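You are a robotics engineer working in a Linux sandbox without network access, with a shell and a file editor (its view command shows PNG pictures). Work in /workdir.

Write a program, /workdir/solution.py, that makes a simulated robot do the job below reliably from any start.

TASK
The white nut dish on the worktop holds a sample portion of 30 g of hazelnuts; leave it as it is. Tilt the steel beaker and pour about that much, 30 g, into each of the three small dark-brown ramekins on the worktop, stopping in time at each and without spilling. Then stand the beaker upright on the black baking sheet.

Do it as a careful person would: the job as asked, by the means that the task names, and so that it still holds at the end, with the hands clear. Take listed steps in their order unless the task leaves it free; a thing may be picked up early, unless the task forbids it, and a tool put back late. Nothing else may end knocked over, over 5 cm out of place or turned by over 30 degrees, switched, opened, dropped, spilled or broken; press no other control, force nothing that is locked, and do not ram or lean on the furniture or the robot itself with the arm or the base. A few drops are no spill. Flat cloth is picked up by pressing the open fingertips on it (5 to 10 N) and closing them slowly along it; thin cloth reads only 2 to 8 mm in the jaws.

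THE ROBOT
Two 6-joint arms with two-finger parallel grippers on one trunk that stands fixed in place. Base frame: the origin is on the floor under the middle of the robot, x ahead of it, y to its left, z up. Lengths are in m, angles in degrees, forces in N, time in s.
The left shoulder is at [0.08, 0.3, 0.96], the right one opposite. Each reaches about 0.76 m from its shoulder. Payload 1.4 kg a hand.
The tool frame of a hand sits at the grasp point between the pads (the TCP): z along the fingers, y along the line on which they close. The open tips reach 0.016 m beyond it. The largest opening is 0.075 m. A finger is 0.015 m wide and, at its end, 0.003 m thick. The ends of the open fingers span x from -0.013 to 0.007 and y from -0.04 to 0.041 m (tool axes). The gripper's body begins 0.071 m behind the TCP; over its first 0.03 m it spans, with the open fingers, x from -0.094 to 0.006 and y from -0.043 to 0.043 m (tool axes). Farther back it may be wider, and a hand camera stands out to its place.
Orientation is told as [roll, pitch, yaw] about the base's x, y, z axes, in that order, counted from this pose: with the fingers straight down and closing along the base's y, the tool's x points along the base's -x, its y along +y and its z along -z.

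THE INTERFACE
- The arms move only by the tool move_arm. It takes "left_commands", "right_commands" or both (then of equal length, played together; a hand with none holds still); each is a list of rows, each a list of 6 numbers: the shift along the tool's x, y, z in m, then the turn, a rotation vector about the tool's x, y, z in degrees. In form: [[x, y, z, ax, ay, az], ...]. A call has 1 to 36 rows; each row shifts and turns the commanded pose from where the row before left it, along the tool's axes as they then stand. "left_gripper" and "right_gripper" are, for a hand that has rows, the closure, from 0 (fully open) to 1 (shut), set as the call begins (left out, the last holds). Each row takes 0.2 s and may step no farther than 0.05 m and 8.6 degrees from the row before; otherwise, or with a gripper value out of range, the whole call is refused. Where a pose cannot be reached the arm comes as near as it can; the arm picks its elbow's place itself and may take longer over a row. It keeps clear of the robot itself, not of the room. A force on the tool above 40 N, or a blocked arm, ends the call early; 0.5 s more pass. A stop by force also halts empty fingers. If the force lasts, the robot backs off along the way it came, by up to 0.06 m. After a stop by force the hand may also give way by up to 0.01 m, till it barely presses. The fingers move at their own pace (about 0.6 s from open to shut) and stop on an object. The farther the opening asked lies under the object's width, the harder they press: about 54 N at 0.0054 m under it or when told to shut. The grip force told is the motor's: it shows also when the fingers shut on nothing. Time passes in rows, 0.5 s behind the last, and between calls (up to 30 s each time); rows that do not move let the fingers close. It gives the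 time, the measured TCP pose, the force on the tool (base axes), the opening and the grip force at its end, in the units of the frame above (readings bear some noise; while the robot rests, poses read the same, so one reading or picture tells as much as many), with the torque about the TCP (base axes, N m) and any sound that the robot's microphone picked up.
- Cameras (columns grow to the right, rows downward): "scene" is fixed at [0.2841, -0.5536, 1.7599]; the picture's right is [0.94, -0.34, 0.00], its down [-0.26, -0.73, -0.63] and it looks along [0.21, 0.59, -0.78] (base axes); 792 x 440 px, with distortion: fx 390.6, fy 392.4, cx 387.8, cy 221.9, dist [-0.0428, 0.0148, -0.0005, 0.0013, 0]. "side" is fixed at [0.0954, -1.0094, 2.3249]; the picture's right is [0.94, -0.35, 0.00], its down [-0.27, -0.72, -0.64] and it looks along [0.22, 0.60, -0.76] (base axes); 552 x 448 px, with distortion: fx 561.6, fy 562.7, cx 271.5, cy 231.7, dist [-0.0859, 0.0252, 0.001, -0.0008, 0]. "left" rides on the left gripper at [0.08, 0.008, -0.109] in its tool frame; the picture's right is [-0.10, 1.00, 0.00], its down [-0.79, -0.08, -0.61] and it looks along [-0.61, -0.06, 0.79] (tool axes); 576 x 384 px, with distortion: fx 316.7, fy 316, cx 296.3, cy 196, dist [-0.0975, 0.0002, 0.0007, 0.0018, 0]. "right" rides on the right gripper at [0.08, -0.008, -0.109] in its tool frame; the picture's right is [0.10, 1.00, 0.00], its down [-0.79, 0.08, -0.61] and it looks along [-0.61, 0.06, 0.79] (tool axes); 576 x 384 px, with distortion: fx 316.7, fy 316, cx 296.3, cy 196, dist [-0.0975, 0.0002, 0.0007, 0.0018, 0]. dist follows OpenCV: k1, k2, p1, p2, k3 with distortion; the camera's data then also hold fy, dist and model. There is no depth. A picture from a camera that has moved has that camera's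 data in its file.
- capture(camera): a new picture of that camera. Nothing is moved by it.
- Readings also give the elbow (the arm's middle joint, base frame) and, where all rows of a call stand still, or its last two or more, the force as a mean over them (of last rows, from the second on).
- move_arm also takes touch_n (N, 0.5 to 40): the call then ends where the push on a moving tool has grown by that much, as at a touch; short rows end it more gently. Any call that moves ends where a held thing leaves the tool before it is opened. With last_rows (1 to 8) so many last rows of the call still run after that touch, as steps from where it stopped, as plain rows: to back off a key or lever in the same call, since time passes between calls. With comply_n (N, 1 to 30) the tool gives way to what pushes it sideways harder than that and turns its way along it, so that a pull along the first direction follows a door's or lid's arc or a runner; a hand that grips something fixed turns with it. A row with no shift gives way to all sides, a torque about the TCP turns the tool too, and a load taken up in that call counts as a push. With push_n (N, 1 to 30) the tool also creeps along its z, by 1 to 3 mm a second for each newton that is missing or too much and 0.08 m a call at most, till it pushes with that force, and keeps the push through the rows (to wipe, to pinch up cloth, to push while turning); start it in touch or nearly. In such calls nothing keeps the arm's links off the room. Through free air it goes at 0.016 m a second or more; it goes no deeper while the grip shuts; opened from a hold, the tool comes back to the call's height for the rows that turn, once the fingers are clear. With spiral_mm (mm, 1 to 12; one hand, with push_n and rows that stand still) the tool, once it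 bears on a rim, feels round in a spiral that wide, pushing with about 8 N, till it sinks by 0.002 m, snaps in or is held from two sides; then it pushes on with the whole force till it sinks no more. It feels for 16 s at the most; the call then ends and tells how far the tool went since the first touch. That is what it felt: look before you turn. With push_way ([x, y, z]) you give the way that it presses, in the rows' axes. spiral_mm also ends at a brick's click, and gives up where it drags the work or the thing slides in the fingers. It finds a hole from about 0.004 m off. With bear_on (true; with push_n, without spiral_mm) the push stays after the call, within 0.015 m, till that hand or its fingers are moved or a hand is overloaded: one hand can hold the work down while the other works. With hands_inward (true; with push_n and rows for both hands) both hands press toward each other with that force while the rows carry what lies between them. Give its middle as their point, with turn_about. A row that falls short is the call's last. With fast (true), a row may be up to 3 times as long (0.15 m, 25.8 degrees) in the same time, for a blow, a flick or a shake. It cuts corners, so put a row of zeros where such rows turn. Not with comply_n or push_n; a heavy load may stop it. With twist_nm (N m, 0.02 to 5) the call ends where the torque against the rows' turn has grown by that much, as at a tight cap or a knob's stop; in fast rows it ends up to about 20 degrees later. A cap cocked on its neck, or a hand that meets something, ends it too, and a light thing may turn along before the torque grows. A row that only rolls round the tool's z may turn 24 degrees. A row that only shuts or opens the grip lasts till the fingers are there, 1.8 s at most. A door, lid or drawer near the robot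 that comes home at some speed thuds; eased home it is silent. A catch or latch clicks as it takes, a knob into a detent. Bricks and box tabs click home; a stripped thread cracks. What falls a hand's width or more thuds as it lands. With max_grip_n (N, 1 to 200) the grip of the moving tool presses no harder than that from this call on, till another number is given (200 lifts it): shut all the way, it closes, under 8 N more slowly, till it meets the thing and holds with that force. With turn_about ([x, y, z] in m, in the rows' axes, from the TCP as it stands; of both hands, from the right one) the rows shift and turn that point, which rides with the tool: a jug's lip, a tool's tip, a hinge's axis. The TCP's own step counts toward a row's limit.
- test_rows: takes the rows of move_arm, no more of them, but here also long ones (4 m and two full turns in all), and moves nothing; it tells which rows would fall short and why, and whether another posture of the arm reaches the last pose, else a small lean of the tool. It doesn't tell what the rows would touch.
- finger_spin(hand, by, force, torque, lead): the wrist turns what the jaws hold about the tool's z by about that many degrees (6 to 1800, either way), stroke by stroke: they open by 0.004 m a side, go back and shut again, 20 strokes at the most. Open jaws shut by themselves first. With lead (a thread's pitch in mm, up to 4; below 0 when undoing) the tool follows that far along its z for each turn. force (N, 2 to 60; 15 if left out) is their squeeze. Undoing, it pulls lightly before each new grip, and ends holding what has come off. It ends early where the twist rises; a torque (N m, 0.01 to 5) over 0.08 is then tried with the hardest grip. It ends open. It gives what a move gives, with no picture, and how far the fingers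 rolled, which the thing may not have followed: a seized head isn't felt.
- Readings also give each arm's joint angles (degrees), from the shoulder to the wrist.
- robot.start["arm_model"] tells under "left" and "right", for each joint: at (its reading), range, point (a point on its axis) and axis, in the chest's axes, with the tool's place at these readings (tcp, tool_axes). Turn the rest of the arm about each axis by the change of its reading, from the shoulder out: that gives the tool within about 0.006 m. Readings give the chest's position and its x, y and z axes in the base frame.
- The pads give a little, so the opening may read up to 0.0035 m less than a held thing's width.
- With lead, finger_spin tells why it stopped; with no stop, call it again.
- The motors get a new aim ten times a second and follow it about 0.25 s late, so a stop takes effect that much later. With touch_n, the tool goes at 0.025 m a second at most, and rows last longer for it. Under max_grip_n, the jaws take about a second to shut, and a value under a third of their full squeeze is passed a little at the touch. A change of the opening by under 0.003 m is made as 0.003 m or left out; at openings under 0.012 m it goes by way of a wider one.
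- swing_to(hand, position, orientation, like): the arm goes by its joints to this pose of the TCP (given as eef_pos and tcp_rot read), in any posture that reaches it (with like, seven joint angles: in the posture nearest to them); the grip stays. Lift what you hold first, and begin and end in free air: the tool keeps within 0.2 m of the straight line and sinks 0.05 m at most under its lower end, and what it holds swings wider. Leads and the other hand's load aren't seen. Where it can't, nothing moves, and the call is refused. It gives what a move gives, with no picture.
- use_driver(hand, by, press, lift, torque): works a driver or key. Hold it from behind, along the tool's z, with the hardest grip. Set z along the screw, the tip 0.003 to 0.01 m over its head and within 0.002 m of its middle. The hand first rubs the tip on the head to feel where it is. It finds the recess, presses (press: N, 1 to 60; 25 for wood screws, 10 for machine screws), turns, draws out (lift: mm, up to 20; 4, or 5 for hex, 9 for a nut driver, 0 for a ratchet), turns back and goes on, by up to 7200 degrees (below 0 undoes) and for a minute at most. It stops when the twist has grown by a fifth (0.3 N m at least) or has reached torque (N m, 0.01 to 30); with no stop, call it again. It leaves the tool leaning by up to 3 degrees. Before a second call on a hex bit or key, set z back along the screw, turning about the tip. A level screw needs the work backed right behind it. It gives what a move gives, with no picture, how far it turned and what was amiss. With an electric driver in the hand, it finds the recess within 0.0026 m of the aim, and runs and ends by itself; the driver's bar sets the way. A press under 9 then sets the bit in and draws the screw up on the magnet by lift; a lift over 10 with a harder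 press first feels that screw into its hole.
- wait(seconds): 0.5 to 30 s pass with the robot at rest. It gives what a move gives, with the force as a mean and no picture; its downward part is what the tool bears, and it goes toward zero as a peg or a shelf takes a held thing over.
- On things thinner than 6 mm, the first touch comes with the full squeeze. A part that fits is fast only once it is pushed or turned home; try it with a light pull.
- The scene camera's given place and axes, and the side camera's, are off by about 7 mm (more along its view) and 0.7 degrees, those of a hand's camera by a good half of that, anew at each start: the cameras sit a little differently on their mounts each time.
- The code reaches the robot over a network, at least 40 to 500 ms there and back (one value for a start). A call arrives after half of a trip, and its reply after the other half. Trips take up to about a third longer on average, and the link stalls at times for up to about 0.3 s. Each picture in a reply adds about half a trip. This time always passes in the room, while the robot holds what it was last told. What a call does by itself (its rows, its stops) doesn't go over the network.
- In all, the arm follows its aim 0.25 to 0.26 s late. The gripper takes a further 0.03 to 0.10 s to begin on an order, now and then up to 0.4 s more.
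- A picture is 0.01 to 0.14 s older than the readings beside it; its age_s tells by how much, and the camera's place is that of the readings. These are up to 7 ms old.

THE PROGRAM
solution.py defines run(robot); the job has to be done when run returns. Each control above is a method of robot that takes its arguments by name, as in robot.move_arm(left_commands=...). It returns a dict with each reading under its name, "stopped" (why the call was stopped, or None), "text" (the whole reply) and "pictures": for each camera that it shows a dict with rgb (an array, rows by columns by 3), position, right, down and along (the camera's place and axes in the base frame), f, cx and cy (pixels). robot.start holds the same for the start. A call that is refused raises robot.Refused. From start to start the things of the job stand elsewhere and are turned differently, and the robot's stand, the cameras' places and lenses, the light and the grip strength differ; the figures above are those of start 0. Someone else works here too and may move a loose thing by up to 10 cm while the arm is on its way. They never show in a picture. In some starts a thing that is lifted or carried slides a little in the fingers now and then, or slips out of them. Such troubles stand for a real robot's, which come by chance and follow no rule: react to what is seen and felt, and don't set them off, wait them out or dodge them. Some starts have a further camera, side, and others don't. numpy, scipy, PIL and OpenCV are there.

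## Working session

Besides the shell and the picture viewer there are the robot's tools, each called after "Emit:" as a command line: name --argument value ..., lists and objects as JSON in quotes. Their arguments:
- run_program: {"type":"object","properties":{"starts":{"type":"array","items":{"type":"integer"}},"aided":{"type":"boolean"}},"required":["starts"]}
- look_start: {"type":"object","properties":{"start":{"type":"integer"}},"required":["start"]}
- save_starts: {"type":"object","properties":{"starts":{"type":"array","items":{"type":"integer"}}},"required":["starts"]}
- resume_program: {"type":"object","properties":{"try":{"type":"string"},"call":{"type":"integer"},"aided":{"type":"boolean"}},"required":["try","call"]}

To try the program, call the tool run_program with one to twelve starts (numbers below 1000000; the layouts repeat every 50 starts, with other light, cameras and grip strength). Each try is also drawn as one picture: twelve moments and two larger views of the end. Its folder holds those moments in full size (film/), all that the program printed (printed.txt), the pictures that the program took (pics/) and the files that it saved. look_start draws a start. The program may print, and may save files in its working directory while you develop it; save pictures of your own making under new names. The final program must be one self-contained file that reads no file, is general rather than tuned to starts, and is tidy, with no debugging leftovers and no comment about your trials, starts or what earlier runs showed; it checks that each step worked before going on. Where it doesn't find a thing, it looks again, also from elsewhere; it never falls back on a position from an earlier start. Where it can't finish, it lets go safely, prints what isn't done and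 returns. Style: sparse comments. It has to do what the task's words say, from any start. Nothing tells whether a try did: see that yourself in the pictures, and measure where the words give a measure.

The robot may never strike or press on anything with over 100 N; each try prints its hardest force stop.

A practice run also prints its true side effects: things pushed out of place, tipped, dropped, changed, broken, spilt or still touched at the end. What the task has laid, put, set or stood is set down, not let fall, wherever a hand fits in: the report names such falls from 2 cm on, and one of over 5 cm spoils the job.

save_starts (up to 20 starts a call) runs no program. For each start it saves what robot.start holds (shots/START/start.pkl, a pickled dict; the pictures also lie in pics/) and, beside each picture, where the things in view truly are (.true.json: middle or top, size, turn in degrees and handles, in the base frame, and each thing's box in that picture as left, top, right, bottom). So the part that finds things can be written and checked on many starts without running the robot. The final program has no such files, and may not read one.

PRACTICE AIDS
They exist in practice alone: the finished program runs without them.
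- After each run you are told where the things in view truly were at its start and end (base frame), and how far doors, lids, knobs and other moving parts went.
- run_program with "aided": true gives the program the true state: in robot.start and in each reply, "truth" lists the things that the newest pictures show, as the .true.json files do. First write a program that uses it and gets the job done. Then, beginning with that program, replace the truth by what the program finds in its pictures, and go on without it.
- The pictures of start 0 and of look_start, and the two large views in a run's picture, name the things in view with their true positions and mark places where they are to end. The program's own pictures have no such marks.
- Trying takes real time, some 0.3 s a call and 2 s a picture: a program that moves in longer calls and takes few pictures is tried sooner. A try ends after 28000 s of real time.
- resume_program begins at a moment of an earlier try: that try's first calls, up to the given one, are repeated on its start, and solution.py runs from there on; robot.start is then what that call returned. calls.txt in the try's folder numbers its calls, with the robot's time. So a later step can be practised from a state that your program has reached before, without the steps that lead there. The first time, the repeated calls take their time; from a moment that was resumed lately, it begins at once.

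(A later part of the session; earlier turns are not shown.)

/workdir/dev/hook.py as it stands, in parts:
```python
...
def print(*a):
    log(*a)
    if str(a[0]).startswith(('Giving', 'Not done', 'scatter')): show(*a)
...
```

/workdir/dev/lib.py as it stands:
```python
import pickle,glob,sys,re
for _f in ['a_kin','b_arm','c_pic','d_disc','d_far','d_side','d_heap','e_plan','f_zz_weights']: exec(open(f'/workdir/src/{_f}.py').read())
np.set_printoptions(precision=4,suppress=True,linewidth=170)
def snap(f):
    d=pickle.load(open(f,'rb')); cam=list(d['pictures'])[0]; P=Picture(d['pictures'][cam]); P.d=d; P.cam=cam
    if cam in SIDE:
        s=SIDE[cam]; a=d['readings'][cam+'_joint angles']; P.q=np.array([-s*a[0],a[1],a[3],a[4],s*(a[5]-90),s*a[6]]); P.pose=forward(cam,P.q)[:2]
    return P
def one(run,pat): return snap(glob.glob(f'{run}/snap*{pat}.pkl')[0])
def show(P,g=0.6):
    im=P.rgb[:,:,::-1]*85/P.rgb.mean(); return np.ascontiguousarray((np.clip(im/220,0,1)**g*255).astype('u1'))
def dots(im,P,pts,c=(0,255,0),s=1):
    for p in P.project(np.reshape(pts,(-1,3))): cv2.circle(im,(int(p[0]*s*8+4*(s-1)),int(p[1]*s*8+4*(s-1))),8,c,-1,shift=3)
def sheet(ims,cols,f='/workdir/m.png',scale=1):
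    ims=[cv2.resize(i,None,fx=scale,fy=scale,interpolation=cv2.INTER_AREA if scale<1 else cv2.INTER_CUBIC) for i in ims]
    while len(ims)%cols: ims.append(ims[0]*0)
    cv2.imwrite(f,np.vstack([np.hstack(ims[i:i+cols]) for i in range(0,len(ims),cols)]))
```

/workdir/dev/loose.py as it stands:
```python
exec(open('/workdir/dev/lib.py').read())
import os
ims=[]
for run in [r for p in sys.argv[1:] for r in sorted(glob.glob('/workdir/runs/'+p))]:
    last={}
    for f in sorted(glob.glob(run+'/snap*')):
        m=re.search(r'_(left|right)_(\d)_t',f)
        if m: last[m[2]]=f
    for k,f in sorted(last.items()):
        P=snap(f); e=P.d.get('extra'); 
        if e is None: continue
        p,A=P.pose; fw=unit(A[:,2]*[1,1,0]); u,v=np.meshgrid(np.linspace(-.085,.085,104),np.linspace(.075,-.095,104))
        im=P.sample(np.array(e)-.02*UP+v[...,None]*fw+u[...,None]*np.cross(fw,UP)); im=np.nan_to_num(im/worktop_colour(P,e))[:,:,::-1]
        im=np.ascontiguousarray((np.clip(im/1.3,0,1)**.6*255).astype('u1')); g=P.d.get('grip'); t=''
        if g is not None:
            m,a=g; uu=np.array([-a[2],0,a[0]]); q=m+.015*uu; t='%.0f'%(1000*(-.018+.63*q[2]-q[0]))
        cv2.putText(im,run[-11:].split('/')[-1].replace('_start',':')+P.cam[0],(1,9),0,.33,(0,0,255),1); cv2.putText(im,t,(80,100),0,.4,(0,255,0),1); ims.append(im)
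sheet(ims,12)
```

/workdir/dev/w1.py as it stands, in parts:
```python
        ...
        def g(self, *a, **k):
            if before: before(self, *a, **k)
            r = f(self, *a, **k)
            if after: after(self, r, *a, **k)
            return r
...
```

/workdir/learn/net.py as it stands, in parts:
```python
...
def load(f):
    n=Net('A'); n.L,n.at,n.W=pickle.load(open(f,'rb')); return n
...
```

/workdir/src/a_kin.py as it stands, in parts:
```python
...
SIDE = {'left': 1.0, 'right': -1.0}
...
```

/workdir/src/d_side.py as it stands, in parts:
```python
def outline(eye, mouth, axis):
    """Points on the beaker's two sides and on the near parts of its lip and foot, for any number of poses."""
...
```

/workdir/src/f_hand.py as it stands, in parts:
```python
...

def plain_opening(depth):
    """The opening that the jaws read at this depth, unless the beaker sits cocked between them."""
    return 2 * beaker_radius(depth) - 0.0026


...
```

Emit:
run_program --starts '[33,36,30,26,1,22,9,10]' --aided true

```text
start 33: the program ran to its end; ended at 194 s after 103 calls; force stops 0; side effects: none; picture: runs/029_start33/film.png
truly, at the start (base frame, m): steel beaker middle [0.708, -0.161, 0.983], turned -134.0 degrees; ramekin middle [0.492, -0.127, 0.941], turned -144.0 degrees; ramekin middle [0.498, 0.122, 0.941], turned -66.0 degrees; ramekin middle [0.667, -0.037, 0.941], turned 10.0 degrees; small baking sheet middle [0.567, -0.355, 0.929], turned -159.0 degrees; front right hob knob middle [0.441, 0.61, 0.805], turned to -0.0 degrees (shut 0.0, open 240.0); food box cupboard drawer middle [0.65, -0.315, 0.793], slid to 0.0 (shut 0.0, open 0.41); bowl cupboard drawer middle [0.649, 0.2, 0.792], slid to 0.0 (shut 0.0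, open 0.41); back right hob knob middle [0.441, 0.685, 0.805], turned to -0.0 degrees (shut 0.0, open 240.0)
truly, at the end (base frame, m): steel beaker middle [0.586, -0.356, 0.987], turned 159.0 degrees; ramekin middle [0.492, -0.127, 0.941], turned -144.0 degrees; ramekin middle [0.498, 0.122, 0.941], turned -66.0 degrees; ramekin middle [0.667, -0.037, 0.941], turned 10.0 degrees; small baking sheet middle [0.567, -0.355, 0.929], turned -159.0 degrees; front right hob knob middle [0.441, 0.61, 0.805], turned to -0.0 degrees (shut 0.0, open 240.0); back right hob knob middle [0.441, 0.685, 0.805], turned to -0.0 degrees (shut 0.0, open 240.0)
truly, parts that move: front right hob knob turns from 0 (shut) to 240 (open) degrees: -0 at the start, -0 to -0 on the way, -0 at the end; food box cupboard drawer slides from 0 (shut) to 410 (open) mm: 0 at the start, 0 to 0 on the way, 0 at the end; bowl cupboard drawer slides from 0 (shut) to 410 (open) mm: 0 at the start, 0 to 0 on the way, 0 at the end; back right hob knob turns from 0 (shut) to 240 (open) degrees: -0 at the start, -0 to -0 on the way, -0 at the end; switch turns from 0 (shut) to 14 (open) degrees: 0 at the start, 0 to 0 on the way, 0 at the end; lid turns from 0 (shut) to 82 (open) degrees: -0 at the start, -0 to -0 on the way, -0 at the end
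R 2:34 1:31 0:30 c103 t194 real 692

start 36: the program ran to its end; ended at 246 s after 133 calls; force stops 0; side effects: none; picture: runs/029_start36/film.png
truly, at the start (base frame, m): steel beaker middle [0.725, -0.059, 0.983], turned -136.0 degrees; ramekin middle [0.551, 0.067, 0.941], turned -151.0 degrees; ramekin middle [0.481, 0.27, 0.941], turned 106.0 degrees; ramekin middle [0.678, 0.152, 0.941], turned -175.0 degrees; small baking sheet middle [0.563, -0.31, 0.93], turned -102.0 degrees; bowl cupboard drawer middle [0.649, 0.3, 0.792], slid to 0.0 (shut 0.0, open 0.41); food box cupboard drawer middle [0.65, -0.215, 0.793], slid to 0.0 (shut 0.0, open 0.41)
truly, at the end (base frame, m): steel beaker middle [0.561, -0.298, 0.988], turned -164.0 degrees; ramekin middle [0.551, 0.067, 0.941], turned -151.0 degrees; ramekin middle [0.481, 0.27, 0.941], turned 106.0 degrees; ramekin middle [0.678, 0.152, 0.941], turned -175.0 degrees; small baking sheet middle [0.563, -0.31, 0.93], turned -102.0 degrees
truly, parts that move: bowl cupboard drawer slides from 0 (shut) to 410 (open) mm: 0 at the start, 0 to 0 on the way, 0 at the end; food box cupboard drawer slides from 0 (shut) to 410 (open) mm: 0 at the start, 0 to 0 on the way, 0 at the end; switch turns from 0 (shut) to 14 (open) degrees: 0 at the start, 0 to 0 on the way, 0 at the end; lid turns from 0 (shut) to 82 (open) degrees: -0 at the start, -0 to -0 on the way, -0 at the end
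R L 2:28 1:28 0:29 R c133 t246 real 780

start 30: the program ran to its end; ended at 192 s after 104 calls; force stops 0; side effects: none; picture: runs/029_start30/film.png
truly, at the start (base frame, m): steel beaker middle [0.723, -0.094, 0.983], turned -24.0 degrees; ramekin middle [0.492, 0.006, 0.941], turned -154.0 degrees; ramekin middle [0.533, 0.161, 0.941], turned -98.0 degrees; ramekin middle [0.653, 0.09, 0.941], turned -179.0 degrees; small baking sheet middle [0.646, -0.305, 0.93], turned -172.0 degrees; bowl cupboard drawer middle [0.649, 0.3, 0.792], slid to 0.0 (shut 0.0, open 0.41); food box cupboard drawer middle [0.65, -0.215, 0.793], slid to 0.0 (shut 0.0, open 0.41)
truly, at the end (base frame, m): steel beaker middle [0.67, -0.307, 0.987], turned -42.0 degrees; ramekin middle [0.492, 0.006, 0.941], turned -154.0 degrees; ramekin middle [0.533, 0.161, 0.941], turned -98.0 degrees; ramekin middle [0.653, 0.09, 0.941], turned -179.0 degrees; small baking sheet middle [0.646, -0.305, 0.93], turned -172.0 degrees
truly, parts that move: bowl cupboard drawer slides from 0 (shut) to 410 (open) mm: 0 at the start, 0 to 0 on the way, 0 at the end; food box cupboard drawer slides from 0 (shut) to 410 (open) mm: 0 at the start, 0 to 0 on the way, 0 at the end; switch turns from 0 (shut) to 14 (open) degrees: 0 at the start, 0 to 0 on the way, 0 at the end; lid turns from 0 (shut) to 82 (open) degrees: -0 at the start, -0 to -0 on the way, -0 at the end
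R 2:29 0:30 1:29 c104 t192 real 634

start 26: the program ran to its end; ended at 309 s after 163 calls; force stops 0; side effects: none; picture: runs/029_start26/film.png
truly, at the start (base frame, m): steel beaker middle [0.625, 0.042, 0.983], turned 164.0 degrees; ramekin middle [0.495, 0.083, 0.941], turned 91.0 degrees; ramekin middle [0.438, 0.267, 0.941], turned -144.0 degrees; ramekin middle [0.624, 0.22, 0.941], turned 111.0 degrees; small baking sheet middle [0.612, -0.269, 0.93], turned -172.0 degrees; bowl cupboard drawer middle [0.599, 0.35, 0.792], slid to 0.0 (shut 0.0, open 0.41); food box cupboard drawer middle [0.6, -0.165, 0.793], slid to 0.0 (shut 0.0, open 0.41)
truly, at the end (base frame, m): steel beaker middle [0.618, -0.269, 0.988], turned 111.0 degrees; ramekin middle [0.495, 0.083, 0.941], turned 91.0 degrees; ramekin middle [0.438, 0.267, 0.941], turned -144.0 degrees; ramekin middle [0.624, 0.22, 0.941], turned 111.0 degrees; small baking sheet middle [0.612, -0.269, 0.93], turned -172.0 degrees; bowl cupboard drawer middle [0.599, 0.35, 0.792], slid to 0.0 (shut 0.0, open 0.41)
truly, parts that move: bowl cupboard drawer slides from 0 (shut) to 410 (open) mm: 0 at the start, 0 to 0 on the way, 0 at the end; food box cupboard drawer slides from 0 (shut) to 410 (open) mm: 0 at the start, 0 to 0 on the way, 0 at the end; switch turns from 0 (shut) to 14 (open) degrees: 0 at the start, 0 to 0 on the way, 0 at the end; lid turns from 0 (shut) to 82 (open) degrees: -0 at the start, -0 to -0 on the way, -0 at the end
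R 0:28 2:30 L 1:29 R c163 t309 real 952

start 1: the program ran to its end; ended at 255 s after 146 calls; force stops 0; side effects: spilled 6 ml or g; something was spilt; picture: runs/029_start1/film.png
truly, at the start (base frame, m): steel beaker middle [0.709, -0.105, 0.983], turned 147.0 degrees; ramekin middle [0.484, 0.067, 0.941], turned 107.0 degrees; ramekin middle [0.643, 0.257, 0.941], turned -47.0 degrees; ramekin middle [0.674, 0.101, 0.941], turned 160.0 degrees; small baking sheet middle [0.611, -0.32, 0.93], turned 88.0 degrees; bowl cupboard drawer middle [0.649, 0.3, 0.792], slid to 0.0 (shut 0.0, open 0.41); food box cupboard drawer middle [0.65, -0.215, 0.793], slid to 0.0 (shut 0.0, open 0.41)
truly, at the end (base frame, m): steel beaker middle [0.634, -0.317, 0.988], turned 144.0 degrees; ramekin middle [0.484, 0.067, 0.941], turned 107.0 degrees; ramekin middle [0.643, 0.257, 0.941], turned -47.0 degrees; ramekin middle [0.674, 0.101, 0.941], turned 160.0 degrees; small baking sheet middle [0.611, -0.32, 0.93], turned 88.0 degrees
truly, parts that move: bowl cupboard drawer slides from 0 (shut) to 410 (open) mm: 0 at the start, 0 to 0 on the way, 0 at the end; food box cupboard drawer slides from 0 (shut) to 410 (open) mm: 0 at the start, 0 to 0 on the way, 0 at the end; switch turns from 0 (shut) to 14 (open) degrees: 0 at the start, 0 to 0 on the way, 0 at the end; lid turns from 0 (shut) to 82 (open) degrees: -0 at the start, -0 to -0 on the way, -0 at the end
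R 2:31 0:31 L 1:35 R c146 t255 real 858

start 22: the program ran to its end; ended at 480 s after 260 calls; force stops 0; side effects: none; picture: runs/029_start22/film.png
truly, at the start (base frame, m): steel beaker middle [0.681, -0.069, 0.983], turned -28.0 degrees; ramekin middle [0.485, 0.091, 0.941], turned 23.0 degrees; ramekin middle [0.503, 0.297, 0.941], turned 80.0 degrees; ramekin middle [0.621, 0.154, 0.941], turned -120.0 degrees; small baking sheet middle [0.614, -0.307, 0.929], turned -177.0 degrees; bowl cupboard drawer middle [0.599, 0.3, 0.792], slid to 0.0 (shut 0.0, open 0.41); food box cupboard drawer middle [0.6, -0.215, 0.793], slid to 0.0 (shut 0.0, open 0.41)
truly, at the end (base frame, m): steel beaker middle [0.627, -0.31, 0.987], turned -107.0 degrees; ramekin middle [0.485, 0.091, 0.941], turned 23.0 degrees; ramekin middle [0.503, 0.297, 0.941], turned 79.0 degrees; ramekin middle [0.621, 0.154, 0.941], turned -120.0 degrees; small baking sheet middle [0.614, -0.307, 0.929], turned -177.0 degrees; bowl cupboard drawer middle [0.599, 0.3, 0.792], slid to 0.0 (shut 0.0, open 0.41); food box cupboard drawer middle [0.6, -0.215, 0.793], slid to 0.0 (shut 0.0, open 0.41)
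truly, parts that move: bowl cupboard drawer slides from 0 (shut) to 410 (open) mm: 0 at the start, 0 to 0 on the way, 0 at the end; food box cupboard drawer slides from 0 (shut) to 410 (open) mm: 0 at the start, 0 to 0 on the way, 0 at the end; switch turns from 0 (shut) to 14 (open) degrees: 0 at the start, 0 to 0 on the way, 0 at the end; lid turns from 0 (shut) to 82 (open) degrees: -0 at the start, -0 to -0 on the way, -0 at the end
R 2:27 0:11 L 0:34 L 1:2 L 1:28 R R c260 t480 real 1503

start 9: the program ran to its end; ended at 387 s after 205 calls; force stops 0; side effects: none; picture: runs/029_start9/film.png
truly, at the start (base frame, m): steel beaker middle [0.638, 0.026, 0.983], turned -137.0 degrees; ramekin middle [0.511, 0.049, 0.941], turned -54.0 degrees; ramekin middle [0.492, 0.228, 0.941], turned 50.0 degrees; ramekin middle [0.625, 0.181, 0.941], turned 11.0 degrees; small baking sheet middle [0.6, -0.206, 0.929], turned -174.0 degrees; bowl cupboard drawer middle [0.599, 0.35, 0.792], slid to 0.0 (shut 0.0, open 0.41); food box cupboard drawer middle [0.6, -0.165, 0.793], slid to 0.0 (shut 0.0, open 0.41)
truly, at the end (base frame, m): steel beaker middle [0.583, -0.215, 0.987], turned -152.0 degrees; ramekin middle [0.511, 0.049, 0.941], turned -54.0 degrees; ramekin middle [0.492, 0.228, 0.941], turned 50.0 degrees; ramekin middle [0.625, 0.183, 0.941], turned 9.0 degrees; small baking sheet middle [0.6, -0.206, 0.929], turned -174.0 degrees; bowl cupboard drawer middle [0.599, 0.35, 0.792], slid to 0.0 (shut 0.0, open 0.41)
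truly, parts that move: bowl cupboard drawer slides from 0 (shut) to 410 (open) mm: 0 at the start, 0 to 0 on the way, 0 at the end; food box cupboard drawer slides from 0 (shut) to 410 (open) mm: 0 at the start, 0 to 0 on the way, 0 at the end; switch turns from 0 (shut) to 14 (open) degrees: 0 at the start, 0 to 0 on the way, 0 at the end; lid turns from 0 (shut) to 82 (open) degrees: -0 at the start, -0 to -0 on the way, -0 at the end
R R 0:27 2:0 1:28 L 2:29 R c205 t387 real 1125

start 10: the program ran to its end; ended at 44 s after 20 calls; force stops 0; side effects: none; picture: runs/029_start10/film.png
truly, at the start (base frame, m): steel beaker middle [0.578, -0.124, 0.983], turned 78.0 degrees; ramekin middle [0.436, 0.014, 0.941], turned 96.0 degrees; ramekin middle [0.446, 0.249, 0.941], turned -140.0 degrees; ramekin middle [0.57, 0.05, 0.941], turned 49.0 degrees; small baking sheet middle [0.395, -0.311, 0.929], turned 85.0 degrees; bowl cupboard drawer middle [0.549, 0.25, 0.792], slid to 0.0 (shut 0.0, open 0.41); front right hob knob middle [0.341, 0.66, 0.805], turned to -0.0 degrees (shut 0.0, open 240.0); food box cupboard drawer middle [0.55, -0.265, 0.793], slid to 0.0 (shut 0.0, open 0.41)
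truly, at the end (base frame, m): steel beaker middle [0.578, -0.124, 0.983], turned 78.0 degrees; ramekin middle [0.436, 0.014, 0.941], turned 96.0 degrees; ramekin middle [0.446, 0.249, 0.941], turned -140.0 degrees; ramekin middle [0.57, 0.05, 0.941], turned 49.0 degrees; small baking sheet middle [0.395, -0.311, 0.929], turned 85.0 degrees; food box cupboard drawer middle [0.55, -0.265, 0.793], slid to 0.0 (shut 0.0, open 0.41)
truly, parts that move: bowl cupboard drawer slides from 0 (shut) to 410 (open) mm: 0 at the start, 0 to 0 on the way, 0 at the end; front right hob knob turns from 0 (shut) to 240 (open) degrees: -0 at the start, -0 to -0 on the way, -0 at the end; food box cupboard drawer slides from 0 (shut) to 410 (open) mm: 0 at the start, 0 to 0 on the way, 0 at the end; lid turns from 0 (shut) to 82 (open) degrees: -0 at the start, -0 to -0 on the way, -0 at the end
Giving up: the beaker, the three ramekins and the sheet were not all found.
Not done: 3 of the ramekins lack their portion.
Not done: the beaker is not known to stand on the baking sheet.
 c20 t44 real 92
```

```bash
cd /workdir; for s in 33 36 30 26 1 22 9 10; do echo "== $s"; grep -v '^far' runs/029_start$s/log.txt | cut -c1-210; done; python dev/loose.py '029_*'
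```

```text
== 33
grasp right c16 [725,-155,1039] [-1,-1,4] stretch -0.30 rise -0.002 o62.3 d54 sw-0 oh13 ahead 6
lift c18 load 0.25 o62.3 d53 sw-5 oh13
fill 2 r c48 :0 83:0 85:3 3 87:5 5 89:9 9 90.5:13 17 22 25 25 91.5:34 o62.1 d49 sw-5 oh8 (15, 23)
fill 1 r c69 :0 90.5:5 9 13 14 92:19 25 25 93:31 o62.1 d46 sw-5 oh5 (15, 23)
fill 0 r c89 :1 92:9 13 13 93.5:18 19 94.5:23 22 95.5:30 o62.1 d49 sw-6 oh8 (15, 23)
put right c100 [582,-358,1043] [2,-16,6] o62.3 d48 sw-5 oh7
Estimated portions: 30 g, 31 g, 34 g
== 36
grasp right c16 [729,-42,1033] [16,-14,23] stretch 0.30 rise 0.011 o65.6 d31 sw-0 oh-1 ahead 4
lift c18 load 0.26 o65.2 d33 sw-5 oh-3
put right c27 [494,-75,1056] [9,1,-9] o65.2 d33 sw-5 oh-3
grasp left c41 [511,-75,1030] [-5,0,4] stretch -0.30 rise -0.011 o67.2 d52 sw0 oh9 ahead 4
lift c43 load 0.29 o67.2 d55 sw-4 oh15
fill 2 l c61 :0 83:0 85:1 87:2 89:3 91:7 16 28 o67.2 d56 sw-5 oh18 (15, 23)
fill 1 l c75 :0 90:13 13 91.5:18 23 28 o67.2 d53 sw-3 oh12 (15, 23)
fill 0 l c94 :1 90.5:0 92.5:8 13 14 94:18 25 29 o67.2 d52 sw-2 oh11 (15, 23)
put left c103 [500,-90,1034] [5,-7,0] o67.2 d52 sw-2 oh11
grasp right c117 [500,-86,1032] [5,-14,14] stretch -0.30 rise 0.001 o62.8 d51 sw-0 oh9 ahead 4
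lift c119 load 0.25 o62.8 d49 sw-0 oh7
put right c130 [570,-298,1046] [9,-5,12] o62.4 d49 sw-0 oh5
Estimated portions: 29 g, 28 g, 28 g
== 30
grasp right c14 [728,-89,1044] [0,-5,9] stretch -0.30 rise 0.008 o67.8 d50 sw-0 oh10 ahead 5
lift c16 load 0.39 o67.8 d50 sw0 oh6
fill 2 r c50 :0 83:0 85:0 87:0 89:6 17 17 90:18 91:20 24 24 92:23 93:25 29 o67.5 d48 sw-3 oh4 (15, 14)
fill 0 r c68 :0 92:5 16 16 93:17 94.5:18 95.5:24 30 o67.5 d47 sw-2 oh3 (15, 23)
fill 1 r c90 :0 94.5:2 96.5:9 11 16 23 23 97.5:24 98.5:29 o67.5 d46 sw1 oh1 (15, 23)
put right c101 [660,-306,1053] [21,-3,7] o67.7 d47 sw0 oh1
Estimated portions: 30 g, 29 g, 29 g
== 26
grasp right c18 [634,50,1042] [-7,-6,6] stretch -0.30 rise 0.002 o67.0 d55 sw0 oh12 ahead 5
lift c20 load 0.28 o67.0 d54 sw-3 oh12
fill 0 r c44 :0 83:0 85:0 87:0 89:1 91:4 7 10 17 18 92:28 o62.2 d52 sw-2 oh13 (15, 23)
fill 2 r c63 :0 91:3 7 8 93:17 23 24 94:30 o61.5 d56 sw-4 oh20 (15, 23)
put right c72 [475,-120,1047] [4,-1,-3] o61.5 d56 sw-4 oh20
grasp left c87 [479,-134,1053] [-4,7,6] stretch -0.30 rise 0.014 o67.7 d52 sw-0 oh10 ahead 4
lift c89 load 0.27 o67.7 d53 sw-2 oh10
fill 1 l c123 :1 86:1 88:1 90:0 92:1 94:1 96:1 98:1 100:1 102:1 104:10 19 24 23 105:29 o63.6 d55 sw15 oh4 (15, 23)
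put left c132 [456,-75,1059] [-2,-6,-1] o63.6 d55 sw15 oh4
grasp right c147 [467,-66,1041] [-1,-4,7] stretch -0.30 rise 0.003 o66.6 d54 sw0 oh12 ahead 5
lift c149 load 0.22 o66.6 d54 sw-1 oh10
put right c160 [613,-273,1048] [16,3,7] o63.9 d50 sw-2 oh6
Estimated portions: 28 g, 29 g, 30 g
== 1
grasp right c14 [710,-104,1054] [3,-2,5] stretch -0.30 rise 0.014 o68.5 d51 sw-0 oh11 ahead 6
lift c16 load 0.39 o68.5 d52 sw1 oh7
fill 2 r c45 :0 83:0 85:0 87:0 89:2 91:2 93:2 95:6 7 97:12 19 25 31 o65.8 d41 sw0 oh-8 (15, 23)
fill 0 r c62 :0 96:4 4 98:11 10 99.5:19 23 31 o62.5 d52 sw5 oh4 (15, 23)
put right c71 [503,-105,1059] [10,11,-3] o62.5 d52 sw5 oh4
grasp left c86 [521,-92,1030] [2,2,3] stretch -0.30 rise -0.011 o66.7 d54 sw0 oh12 ahead 6
lift c88 load 0.23 o66.8 d56 sw-3 oh18
fill 1 l c106 :1 91.5:1 93.5:2 95.5:6 12 20 26 35 o59.4 d80 sw-5 oh49 (15, 23)
put left c115 [501,-105,1034] [1,-1,3] o59.4 d80 sw-5 oh49
grasp right c130 [498,-113,1050] [-1,-2,5] stretch -0.30 rise 0.010 o67.6 d55 sw1 oh13 ahead 6
lift c132 load 0.22 o67.6 d53 sw2 oh6
put right c143 [624,-320,1055] [12,2,6] o67.5 d50 sw2 oh2
Estimated portions: 31 g, 35 g, 31 g
== 22
grasp right c15 [689,-55,1038] [-5,-12,9] stretch -0.30 rise 0.002 o66.4 d50 sw-0 oh9 ahead 5
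lift c17 load 0.41 o66.4 d50 sw-2 oh10
fill 2 r c39 :1 83:4 8 11 11 84.5:13 86:12 87.5:12 89:16 27 o60.5 d66 sw-0 oh31 (15, 8)
fill 0 r c49 :0 88:5 6 90:10 11 o59.1 d78 sw2 oh47 (15, 23)
put right c59 [501,-120,1047] [5,-6,-2] o59.1 d78 sw2 oh47
grasp left c74 [504,-132,1054] [-10,6,3] stretch -0.30 rise 0.012 o67.8 d51 sw-0 oh10 ahead 5
lift c76 load 0.30 o67.8 d52 sw-3 oh14
fill 0 l c118 :12 83.5:11 85:12 86.5:12 88:12 89.5:12 91:11 92.5:12 94:12 95.5:12 97:11 98.5:12 100:12 101.5:14 14 103:16 104.5:21 22 105.5:27 34 o61.3 d65 sw16 oh16 (30, 23)
put left c127 [505,-135,1057] [-8,-6,1] o61.3 d65 sw16 oh16
grasp left c143 [508,-143,1053] [-10,6,4] stretch -0.30 rise 0.012 o62.6 d53 sw0 oh10 ahead 4
lift c145 load 0.28 o62.6 d54 sw-2 oh14
fill 1 l c153 :0 100.5:0 102.5:0 104.5:2 o59.9 d77 sw14 oh14 (20, 23)
put left c162 [503,-135,1057] [-6,-11,0] o59.9 d77 sw14 oh14
grasp left c177 [507,-148,1054] [-9,6,3] stretch -0.30 rise 0.012 o62.6 d53 sw0 oh14 ahead 7
lift c179 load 0.22 o62.6 d55 sw-2 oh16
fill 1 l c191 :2 101.5:12 26 28 o61.8 d59 sw2 oh15 (20, 23)
put left c200 [505,-135,1057] [-7,-10,2] o61.8 d59 sw2 oh15
grasp right c215 [511,-130,1037] [-3,-14,9] stretch -0.30 rise 0.001 o67.5 d53 sw-0 oh10 ahead 4
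lift c217 load 0.21 o69.7 d17 sw-0 oh-14
put right c226 [509,-144,1046] [8,-1,4] o69.7 d17 sw-0 oh-14
grasp right c244 [510,-139,1037] [-3,-12,10] stretch -0.30 rise 0.002 o65.9 d54 sw0 oh11 ahead 4
lift c246 load 0.23 o65.9 d53 sw1 oh10
put right c257 [628,-301,1047] [2,-11,2] o65.1 d53 sw1 oh11
Estimated portions: 34 g, 28 g, 27 g
== 9
grasp right c16 [646,24,1026] [-1,-2,7] stretch -0.30 rise -0.012 o63.4 d53 sw0 oh12 ahead 6
lift c18 load 0.30 o65.9 d9 sw-6 oh-21
put right c27 [645,22,1033] [-3,0,0] o65.9 d9 sw-6 oh-21
grasp right c43 [659,27,1027] [-2,1,6] stretch -0.30 rise -0.012 o61.9 d54 sw-0 oh12 ahead 6
lift c45 load 0.24 o61.9 d55 sw-3 oh16
fill 0 r c71 :0 83:0 85:0 87:0 89:2 91:12 19 23 24 92:25 93:27 o61.2 d63 sw-0 oh19 (15, 23)
fill 2 r c73  o61.6 d61 sw0 oh18 (15, 23)
fill 1 r c96 :0 92:5 5 94:11 19 23 24 95:25 96:28 o60.8 d68 sw7 oh19 (15, 23)
put right c105 [616,-45,1033] [-4,-2,1] o60.8 d68 sw7 oh19
grasp left c125 [603,-48,1045] [3,0,12] stretch -0.30 rise 0.012 o63.4 d50 sw-1 oh8 ahead 3
lift c127 load 0.33 o63.4 d49 sw0 oh3
fill 2 l c163 :1 88:0 90:0 92:1 94:6 6 96:6 98:10 10 99.5:15 16 101:16 102:19 23 27 29 o59.8 d77 sw17 oh3 (15, 23)
put left c172 [591,-45,1057] [-1,10,-2] o59.8 d77 sw17 oh3
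grasp right c189 [611,-39,1026] [3,1,9] stretch -0.30 rise -0.010 o64.4 d52 sw-0 oh9 ahead 4
lift c191 load 0.18 o64.4 d52 sw0 oh6
put right c202 [585,-215,1035] [10,-1,3] o62.6 d54 sw-2 oh7
Estimated portions: 27 g, 28 g, 29 g
== 10
Giving up: the beaker, the three ramekins and the sheet were not all found.
Estimated portions: 0 g, 0 g, 0 g
Not done: 3 of the ramekins lack their portion.
Not done: the beaker is not known to stand on the baking sheet.
```

View /workdir/m.png

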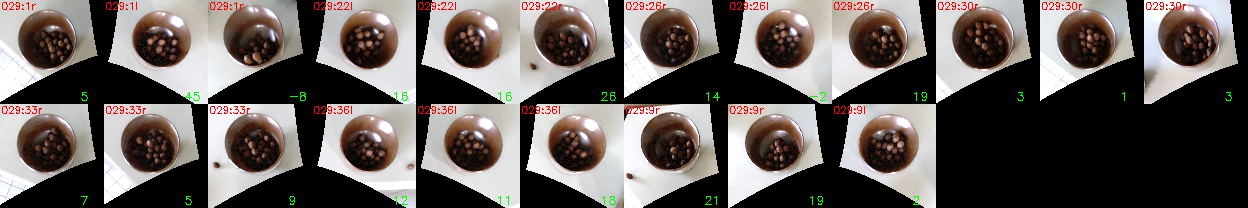

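```bash
cd /workdir; cat dev/seq2.py; ls runs/029_start1 | head -80 | tr '\n' ' '
```

```text
exec(open('/workdir/dev/lib.py').read())
ims=[]; N=int(sys.argv[1])
for a in sys.argv[2:]:
    run,k=a.split(':'); fs=[f for f in sorted(glob.glob(f'/workdir/runs/{run}/snap*')) if re.search(r'_(left|right)_%s_t'%k,f)]
    u={}
    for f in fs: u[snap(f).d['call']]=f
    cs=sorted(u); fs=[u[c] for i,c in enumerate(cs) if i==0 or c-cs[i-1]>1][-N:]; row=[]
    for f in fs:
        P=snap(f); i=show(P,.5); i=i[:,::-1] if P.cam=='left' else i; i=np.ascontiguousarray(i[20:350,300:576]); cv2.putText(i,f.split('_')[-1][:-4],(3,16),0,.6,(0,0,255),2); row.append(i)
    if row: ims+=row+[row[0]*0]*(N-len(row))
sheet(ims,N,scale=1280/276/N)
calls.txt film film.png log.txt pics printed.txt snap_001_scene_far.pkl snap_002_side_far.pkl snap_003_right_beaker.pkl snap_004_right_standing.pkl snap_005_right_lift.pkl snap_006_right_2_first.pkl snap_007_right_2_t83.pkl snap_008_right_2_t85.pkl snap_009_right_2_t87.pkl snap_010_right_2_t89.pkl snap_011_right_2_t91.pkl snap_012_right_2_t93.pkl snap_013_right_2_t95.pkl snap_014_right_2_t95.pkl snap_015_right_2_t97.pkl snap_016_right_2_t97.pkl snap_017_right_2_t97.pkl snap_018_right_2_t97.pkl snap_019_right_2_t97.pkl snap_020_right_2_t97.pkl snap_021_right_2_t97.pkl snap_022_right_0_first.pkl snap_023_right_0_t96.pkl snap_024_right_0_t96.pkl snap_025_right_0_t98.pkl snap_026_right_0_t98.pkl snap_027_right_0_t99.5.pkl snap_028_right_0_t99.5.pkl snap_029_right_0_t99.5.pkl snap_030_right_0_t99.5.pkl snap_031_right_put.pkl snap_032_right_standing.pkl snap_033_scene_far.pkl snap_034_side_far.pkl snap_035_left_beaker.pkl snap_036_left_standing.pkl snap_037_left_lift.pkl snap_038_left_1_first.pkl snap_039_left_1_t91.5.pkl snap_040_left_1_t93.5.pkl snap_041_left_1_t95.5.pkl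 snap_042_left_1_t95.5.pkl snap_043_left_1_t95.5.pkl snap_044_left_1_t95.5.pkl snap_045_left_1_t95.5.pkl snap_046_left_1_t95.5.pkl snap_047_left_1_t95.5.pkl snap_048_left_put.pkl snap_049_left_standing.pkl snap_050_scene_far.pkl snap_051_side_far.pkl snap_052_right_beaker.pkl snap_053_right_standing.pkl snap_054_right_lift.pkl snap_055_right_sheet.pkl snap_056_right_put.pkl snap_057_right_standing.pkl snap_058_right_sheet.pkl solution.py 
```

View /workdir/runs/029_start1/film.png

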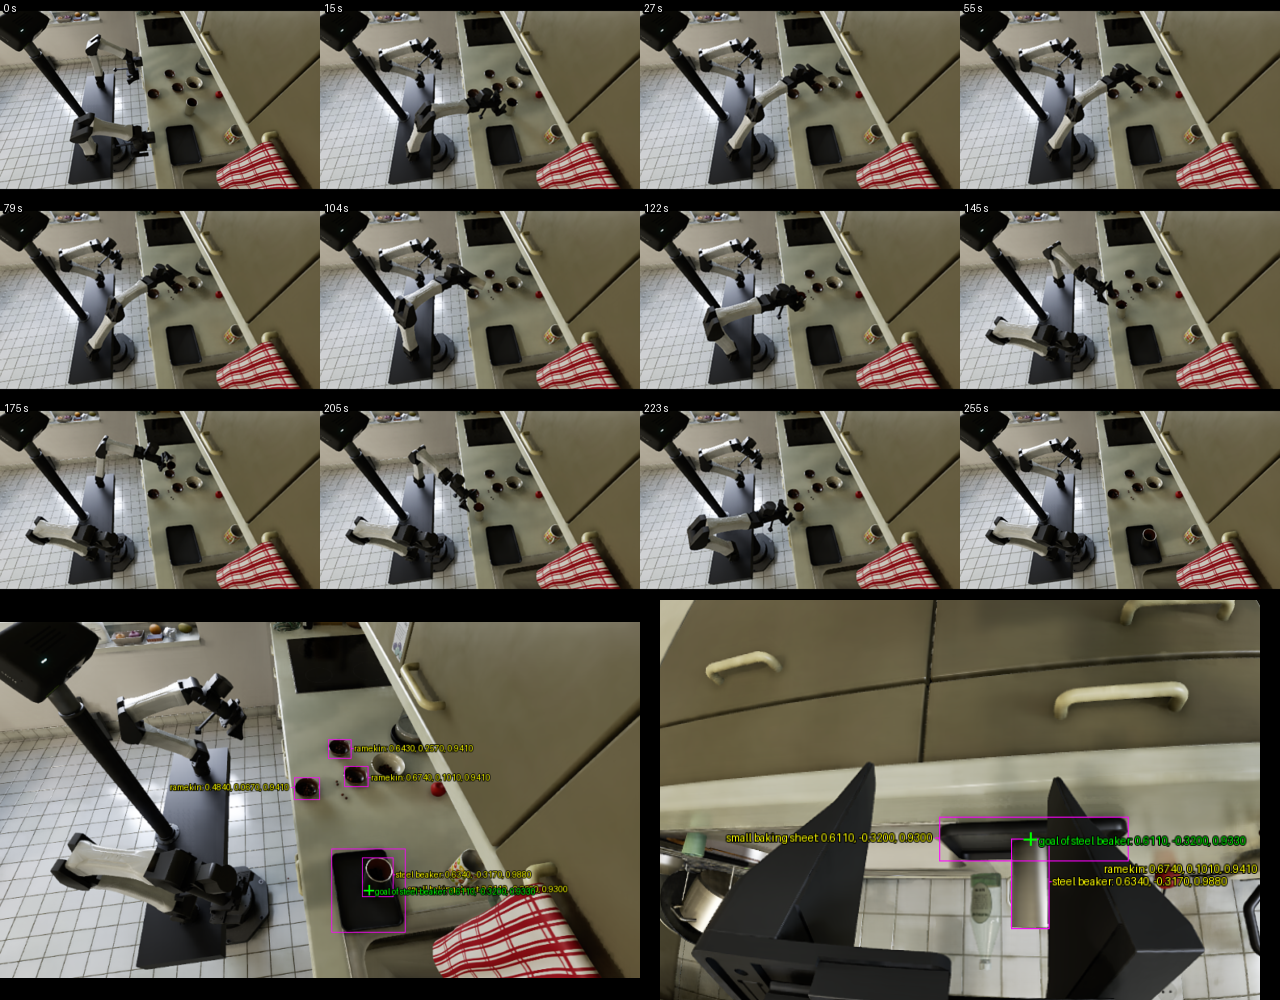

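```bash
cd /workdir; cat > dev/sq.py <<'E'
exec(open('/workdir/dev/lib.py').read())
# run lo hi cols : full hand pictures with the believed beaker outline
run,lo,hi,cols=sys.argv[1],*map(int,sys.argv[2:5]); ims=[]; last=None
for f in sorted(glob.glob(f'/workdir/runs/{run}/snap*')):
    n=int(f.split('snap_')[1][:3])
    if not lo<=n<=hi: continue
    P=snap(f)
    if P.cam not in SIDE or (last is not None and P.d['call']==last+1): last=P.d['call']; continue
    last=P.d['call']; i=show(P,.5); g=P.d.get('grip'); p,A=P.pose
    if g is not None:
        for pts in outline(P.eye,p+A@g[0],A@g[1]): dots(i,P,pts[::4])
    cv2.putText(i,f.split('snap_')[-1][:-4]+' o%.1f'%(1000*P.d['readings'][P.cam+'_opening']),(3,20),0,.7,(0,0,255),2); ims.append(i)
sheet(ims,cols,scale=min(1,1500/576/cols))
E
python dev/sq.py 029_start1 5 23 4
```

```text
(no output)
```

View /workdir/m.png

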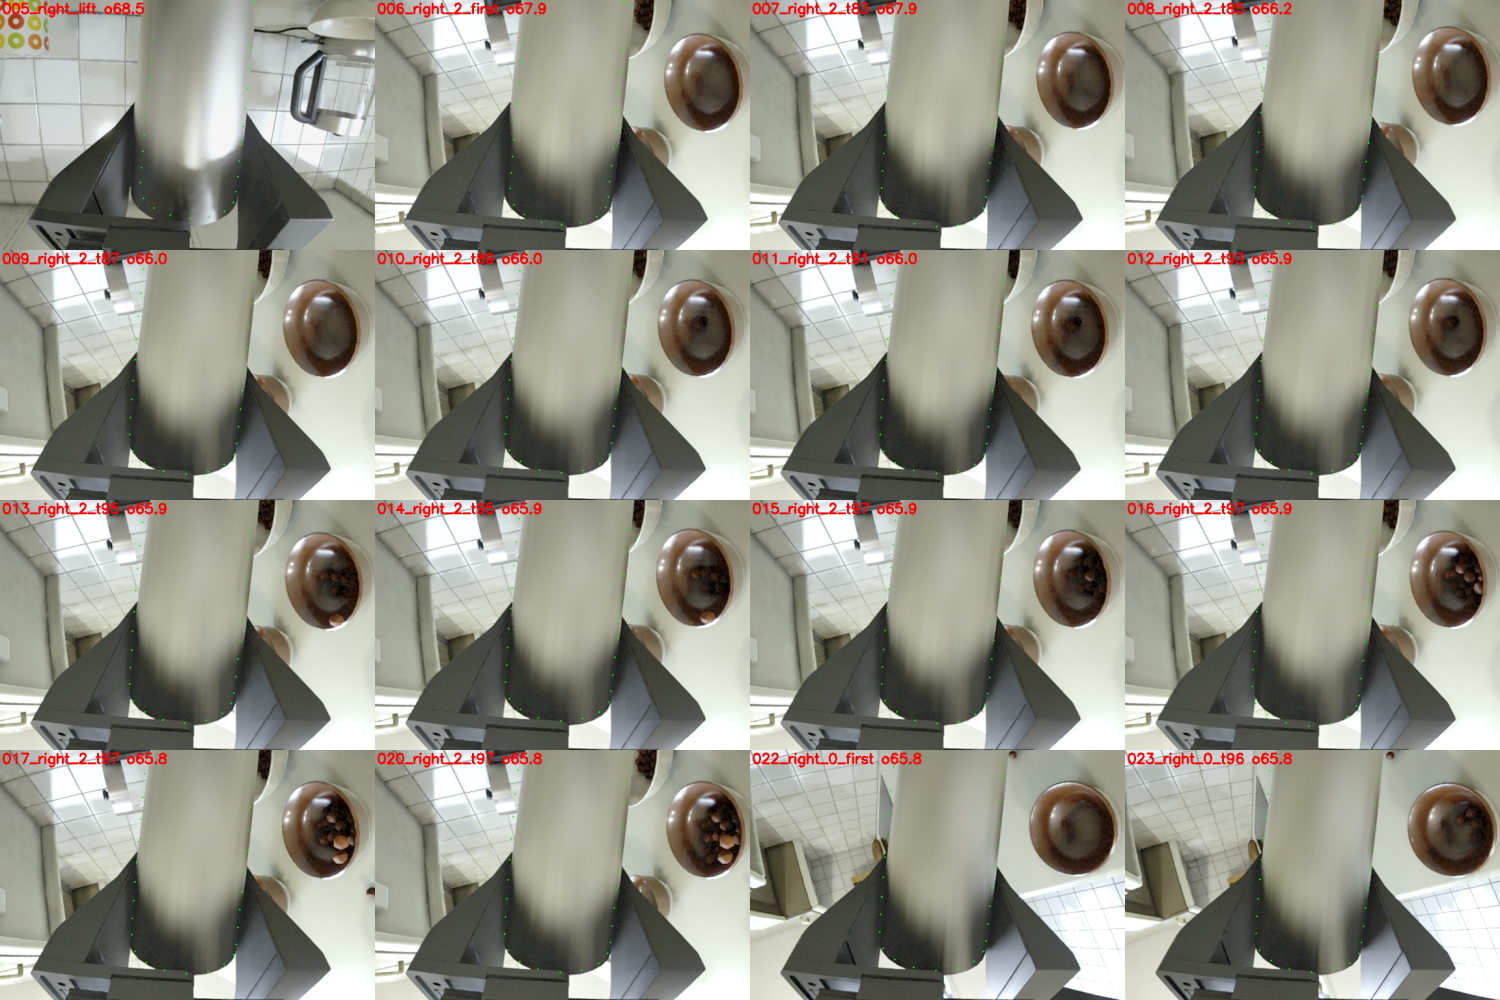

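```bash
cd /workdir; cat > dev/gseq.py <<'E'
exec(open('/workdir/dev/lib.py').read())
# believed grip before each picture: depth, ahead, swing
for run in sys.argv[1:]:
    o=[]; last=None
    for f in sorted(glob.glob(f'/workdir/runs/{run}/snap*')):
        d=pickle.load(open(f,'rb')); cam=list(d['pictures'])[0]; g=d.get('grip')
        if cam not in SIDE or g is None or 'standing' in f or 'beaker' in f: continue
        if last is not None and d['call']==last+1: last=d['call']; continue
        last=d['call']; m,a=g; u=np.cross([0,1,0],a)
        o.append(('\n ' if 'lift' in f else '')+'%.1f:%.0f/%.0f/%.0f'%(1000*d['readings'][cam+'_opening'],1000*m@a,1000*(m-.04*a)@u*np.sign(u[2]),np.degrees(np.arcsin(-a[2]))-20))
    print(run,' '.join(o))
E
python dev/gseq.py 029_start{1,30,33,36}
```

```text
029_start1 
 68.5:51/6/-0 67.9:52/2/1 67.9:46/-6/0 66.2:44/-9/0 66.0:43/-8/0 66.0:42/-7/0 66.0:43/-7/1 65.9:43/-7/-0 65.9:43/-6/-1 65.9:42/-7/-1 65.9:43/-7/0 65.9:44/-8/1 65.8:43/-6/-0 65.8:42/-7/0 65.8:41/-7/0 65.8:42/-7/1 65.8:41/-7/1 63.7:41/-7/1 63.2:45/-5/1 62.5:46/-4/1 62.5:54/1/3 62.5:52/3/4 62.1:52/3/5 
 66.8:54/6/0 65.4:56/6/-3 65.4:57/7/-6 65.4:57/9/-5 61.7:57/9/-5 61.4:60/15/-6 59.9:62/17/-6 59.8:75/18/-5 59.4:76/18/-4 58.8:80/18/-5 
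 67.6:55/6/1 67.5:53/1/2 67.5:50/-1/2 75.0:50/-1/2
029_start30 
 67.8:50/5/-0 67.5:50/3/0 67.5:49/-0/-1 67.5:48/-1/-2 67.5:47/-2/-2 67.5:47/-2/-2 67.5:48/-1/-3 67.5:47/-2/-3 67.5:47/-2/-3 67.5:48/-2/-3 67.5:48/-2/-3 67.5:47/-2/-3 67.5:47/-2/-2 67.5:47/-2/-3 67.5:48/-2/-3 67.7:48/-1/-3 67.5:47/-1/-2 67.5:47/-1/-2 67.5:47/-2/-2 67.5:47/-1/-2 67.5:47/-2/-2 67.5:47/-1/-2 67.5:47/-1/-2 67.7:47/-1/-2 67.5:47/-0/-0 67.5:47/-1/1 67.5:46/-0/1 67.5:46/-0/1 67.5:46/-0/1 67.5:47/-0/1 67.5:48/-0/0 67.5:47/-0/1 67.7:46/-0/1 67.5:47/-0/0 75.0:47/-0/0
029_start33 
 62.3:54/6/-0 62.3:53/2/-5 62.3:50/-0/-5 62.3:48/-1/-4 62.3:50/-0/-5 62.1:50/-1/-7 62.1:52/-1/-7 62.1:52/-2/-8 62.1:51/-1/-7 62.1:53/-1/-7 62.1:53/-1/-7 62.1:52/-1/-6 62.1:52/-2/-7 62.1:51/-1/-6 62.1:50/-2/-6 62.3:49/-1/-5 62.1:48/-1/-5 62.1:47/-1/-5 62.1:45/-0/-4 62.1:47/-1/-5 62.1:47/-1/-5 62.1:48/-1/-5 62.1:47/-1/-5 62.1:46/-1/-5 62.3:46/-1/-5 62.1:47/-2/-4 62.1:47/-1/-4 62.1:47/-1/-4 62.1:49/-2/-4 62.1:49/-1/-5 62.1:48/-1/-5 62.1:48/-2/-5 62.1:48/-1/-5 62.3:49/-1/-6 62.1:48/-1/-5 75.0:48/-1/-5
029_start36 
 65.2:31/4/-7 65.2:33/-4/-12 
 67.2:52/4/0 67.2:55/4/-4 67.2:54/4/-5 67.2:55/4/-6 67.2:55/4/-5 67.2:56/4/-5 67.2:56/4/-5 67.2:57/5/-5 67.2:56/4/-5 67.2:56/5/-5 67.2:53/4/-5 67.2:52/4/-3 67.2:52/3/-2 67.2:52/3/-2 67.2:52/3/-2 67.2:53/3/-3 67.2:55/2/-3 67.2:53/3/-3 67.2:52/4/-3 67.2:52/4/-3 67.2:52/4/-3 67.2:51/4/-3 67.2:51/4/-3 67.2:52/4/-2 
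 62.8:51/4/-0 62.4:49/3/-0 62.4:49/1/-0 74.8:49/1/-0
```

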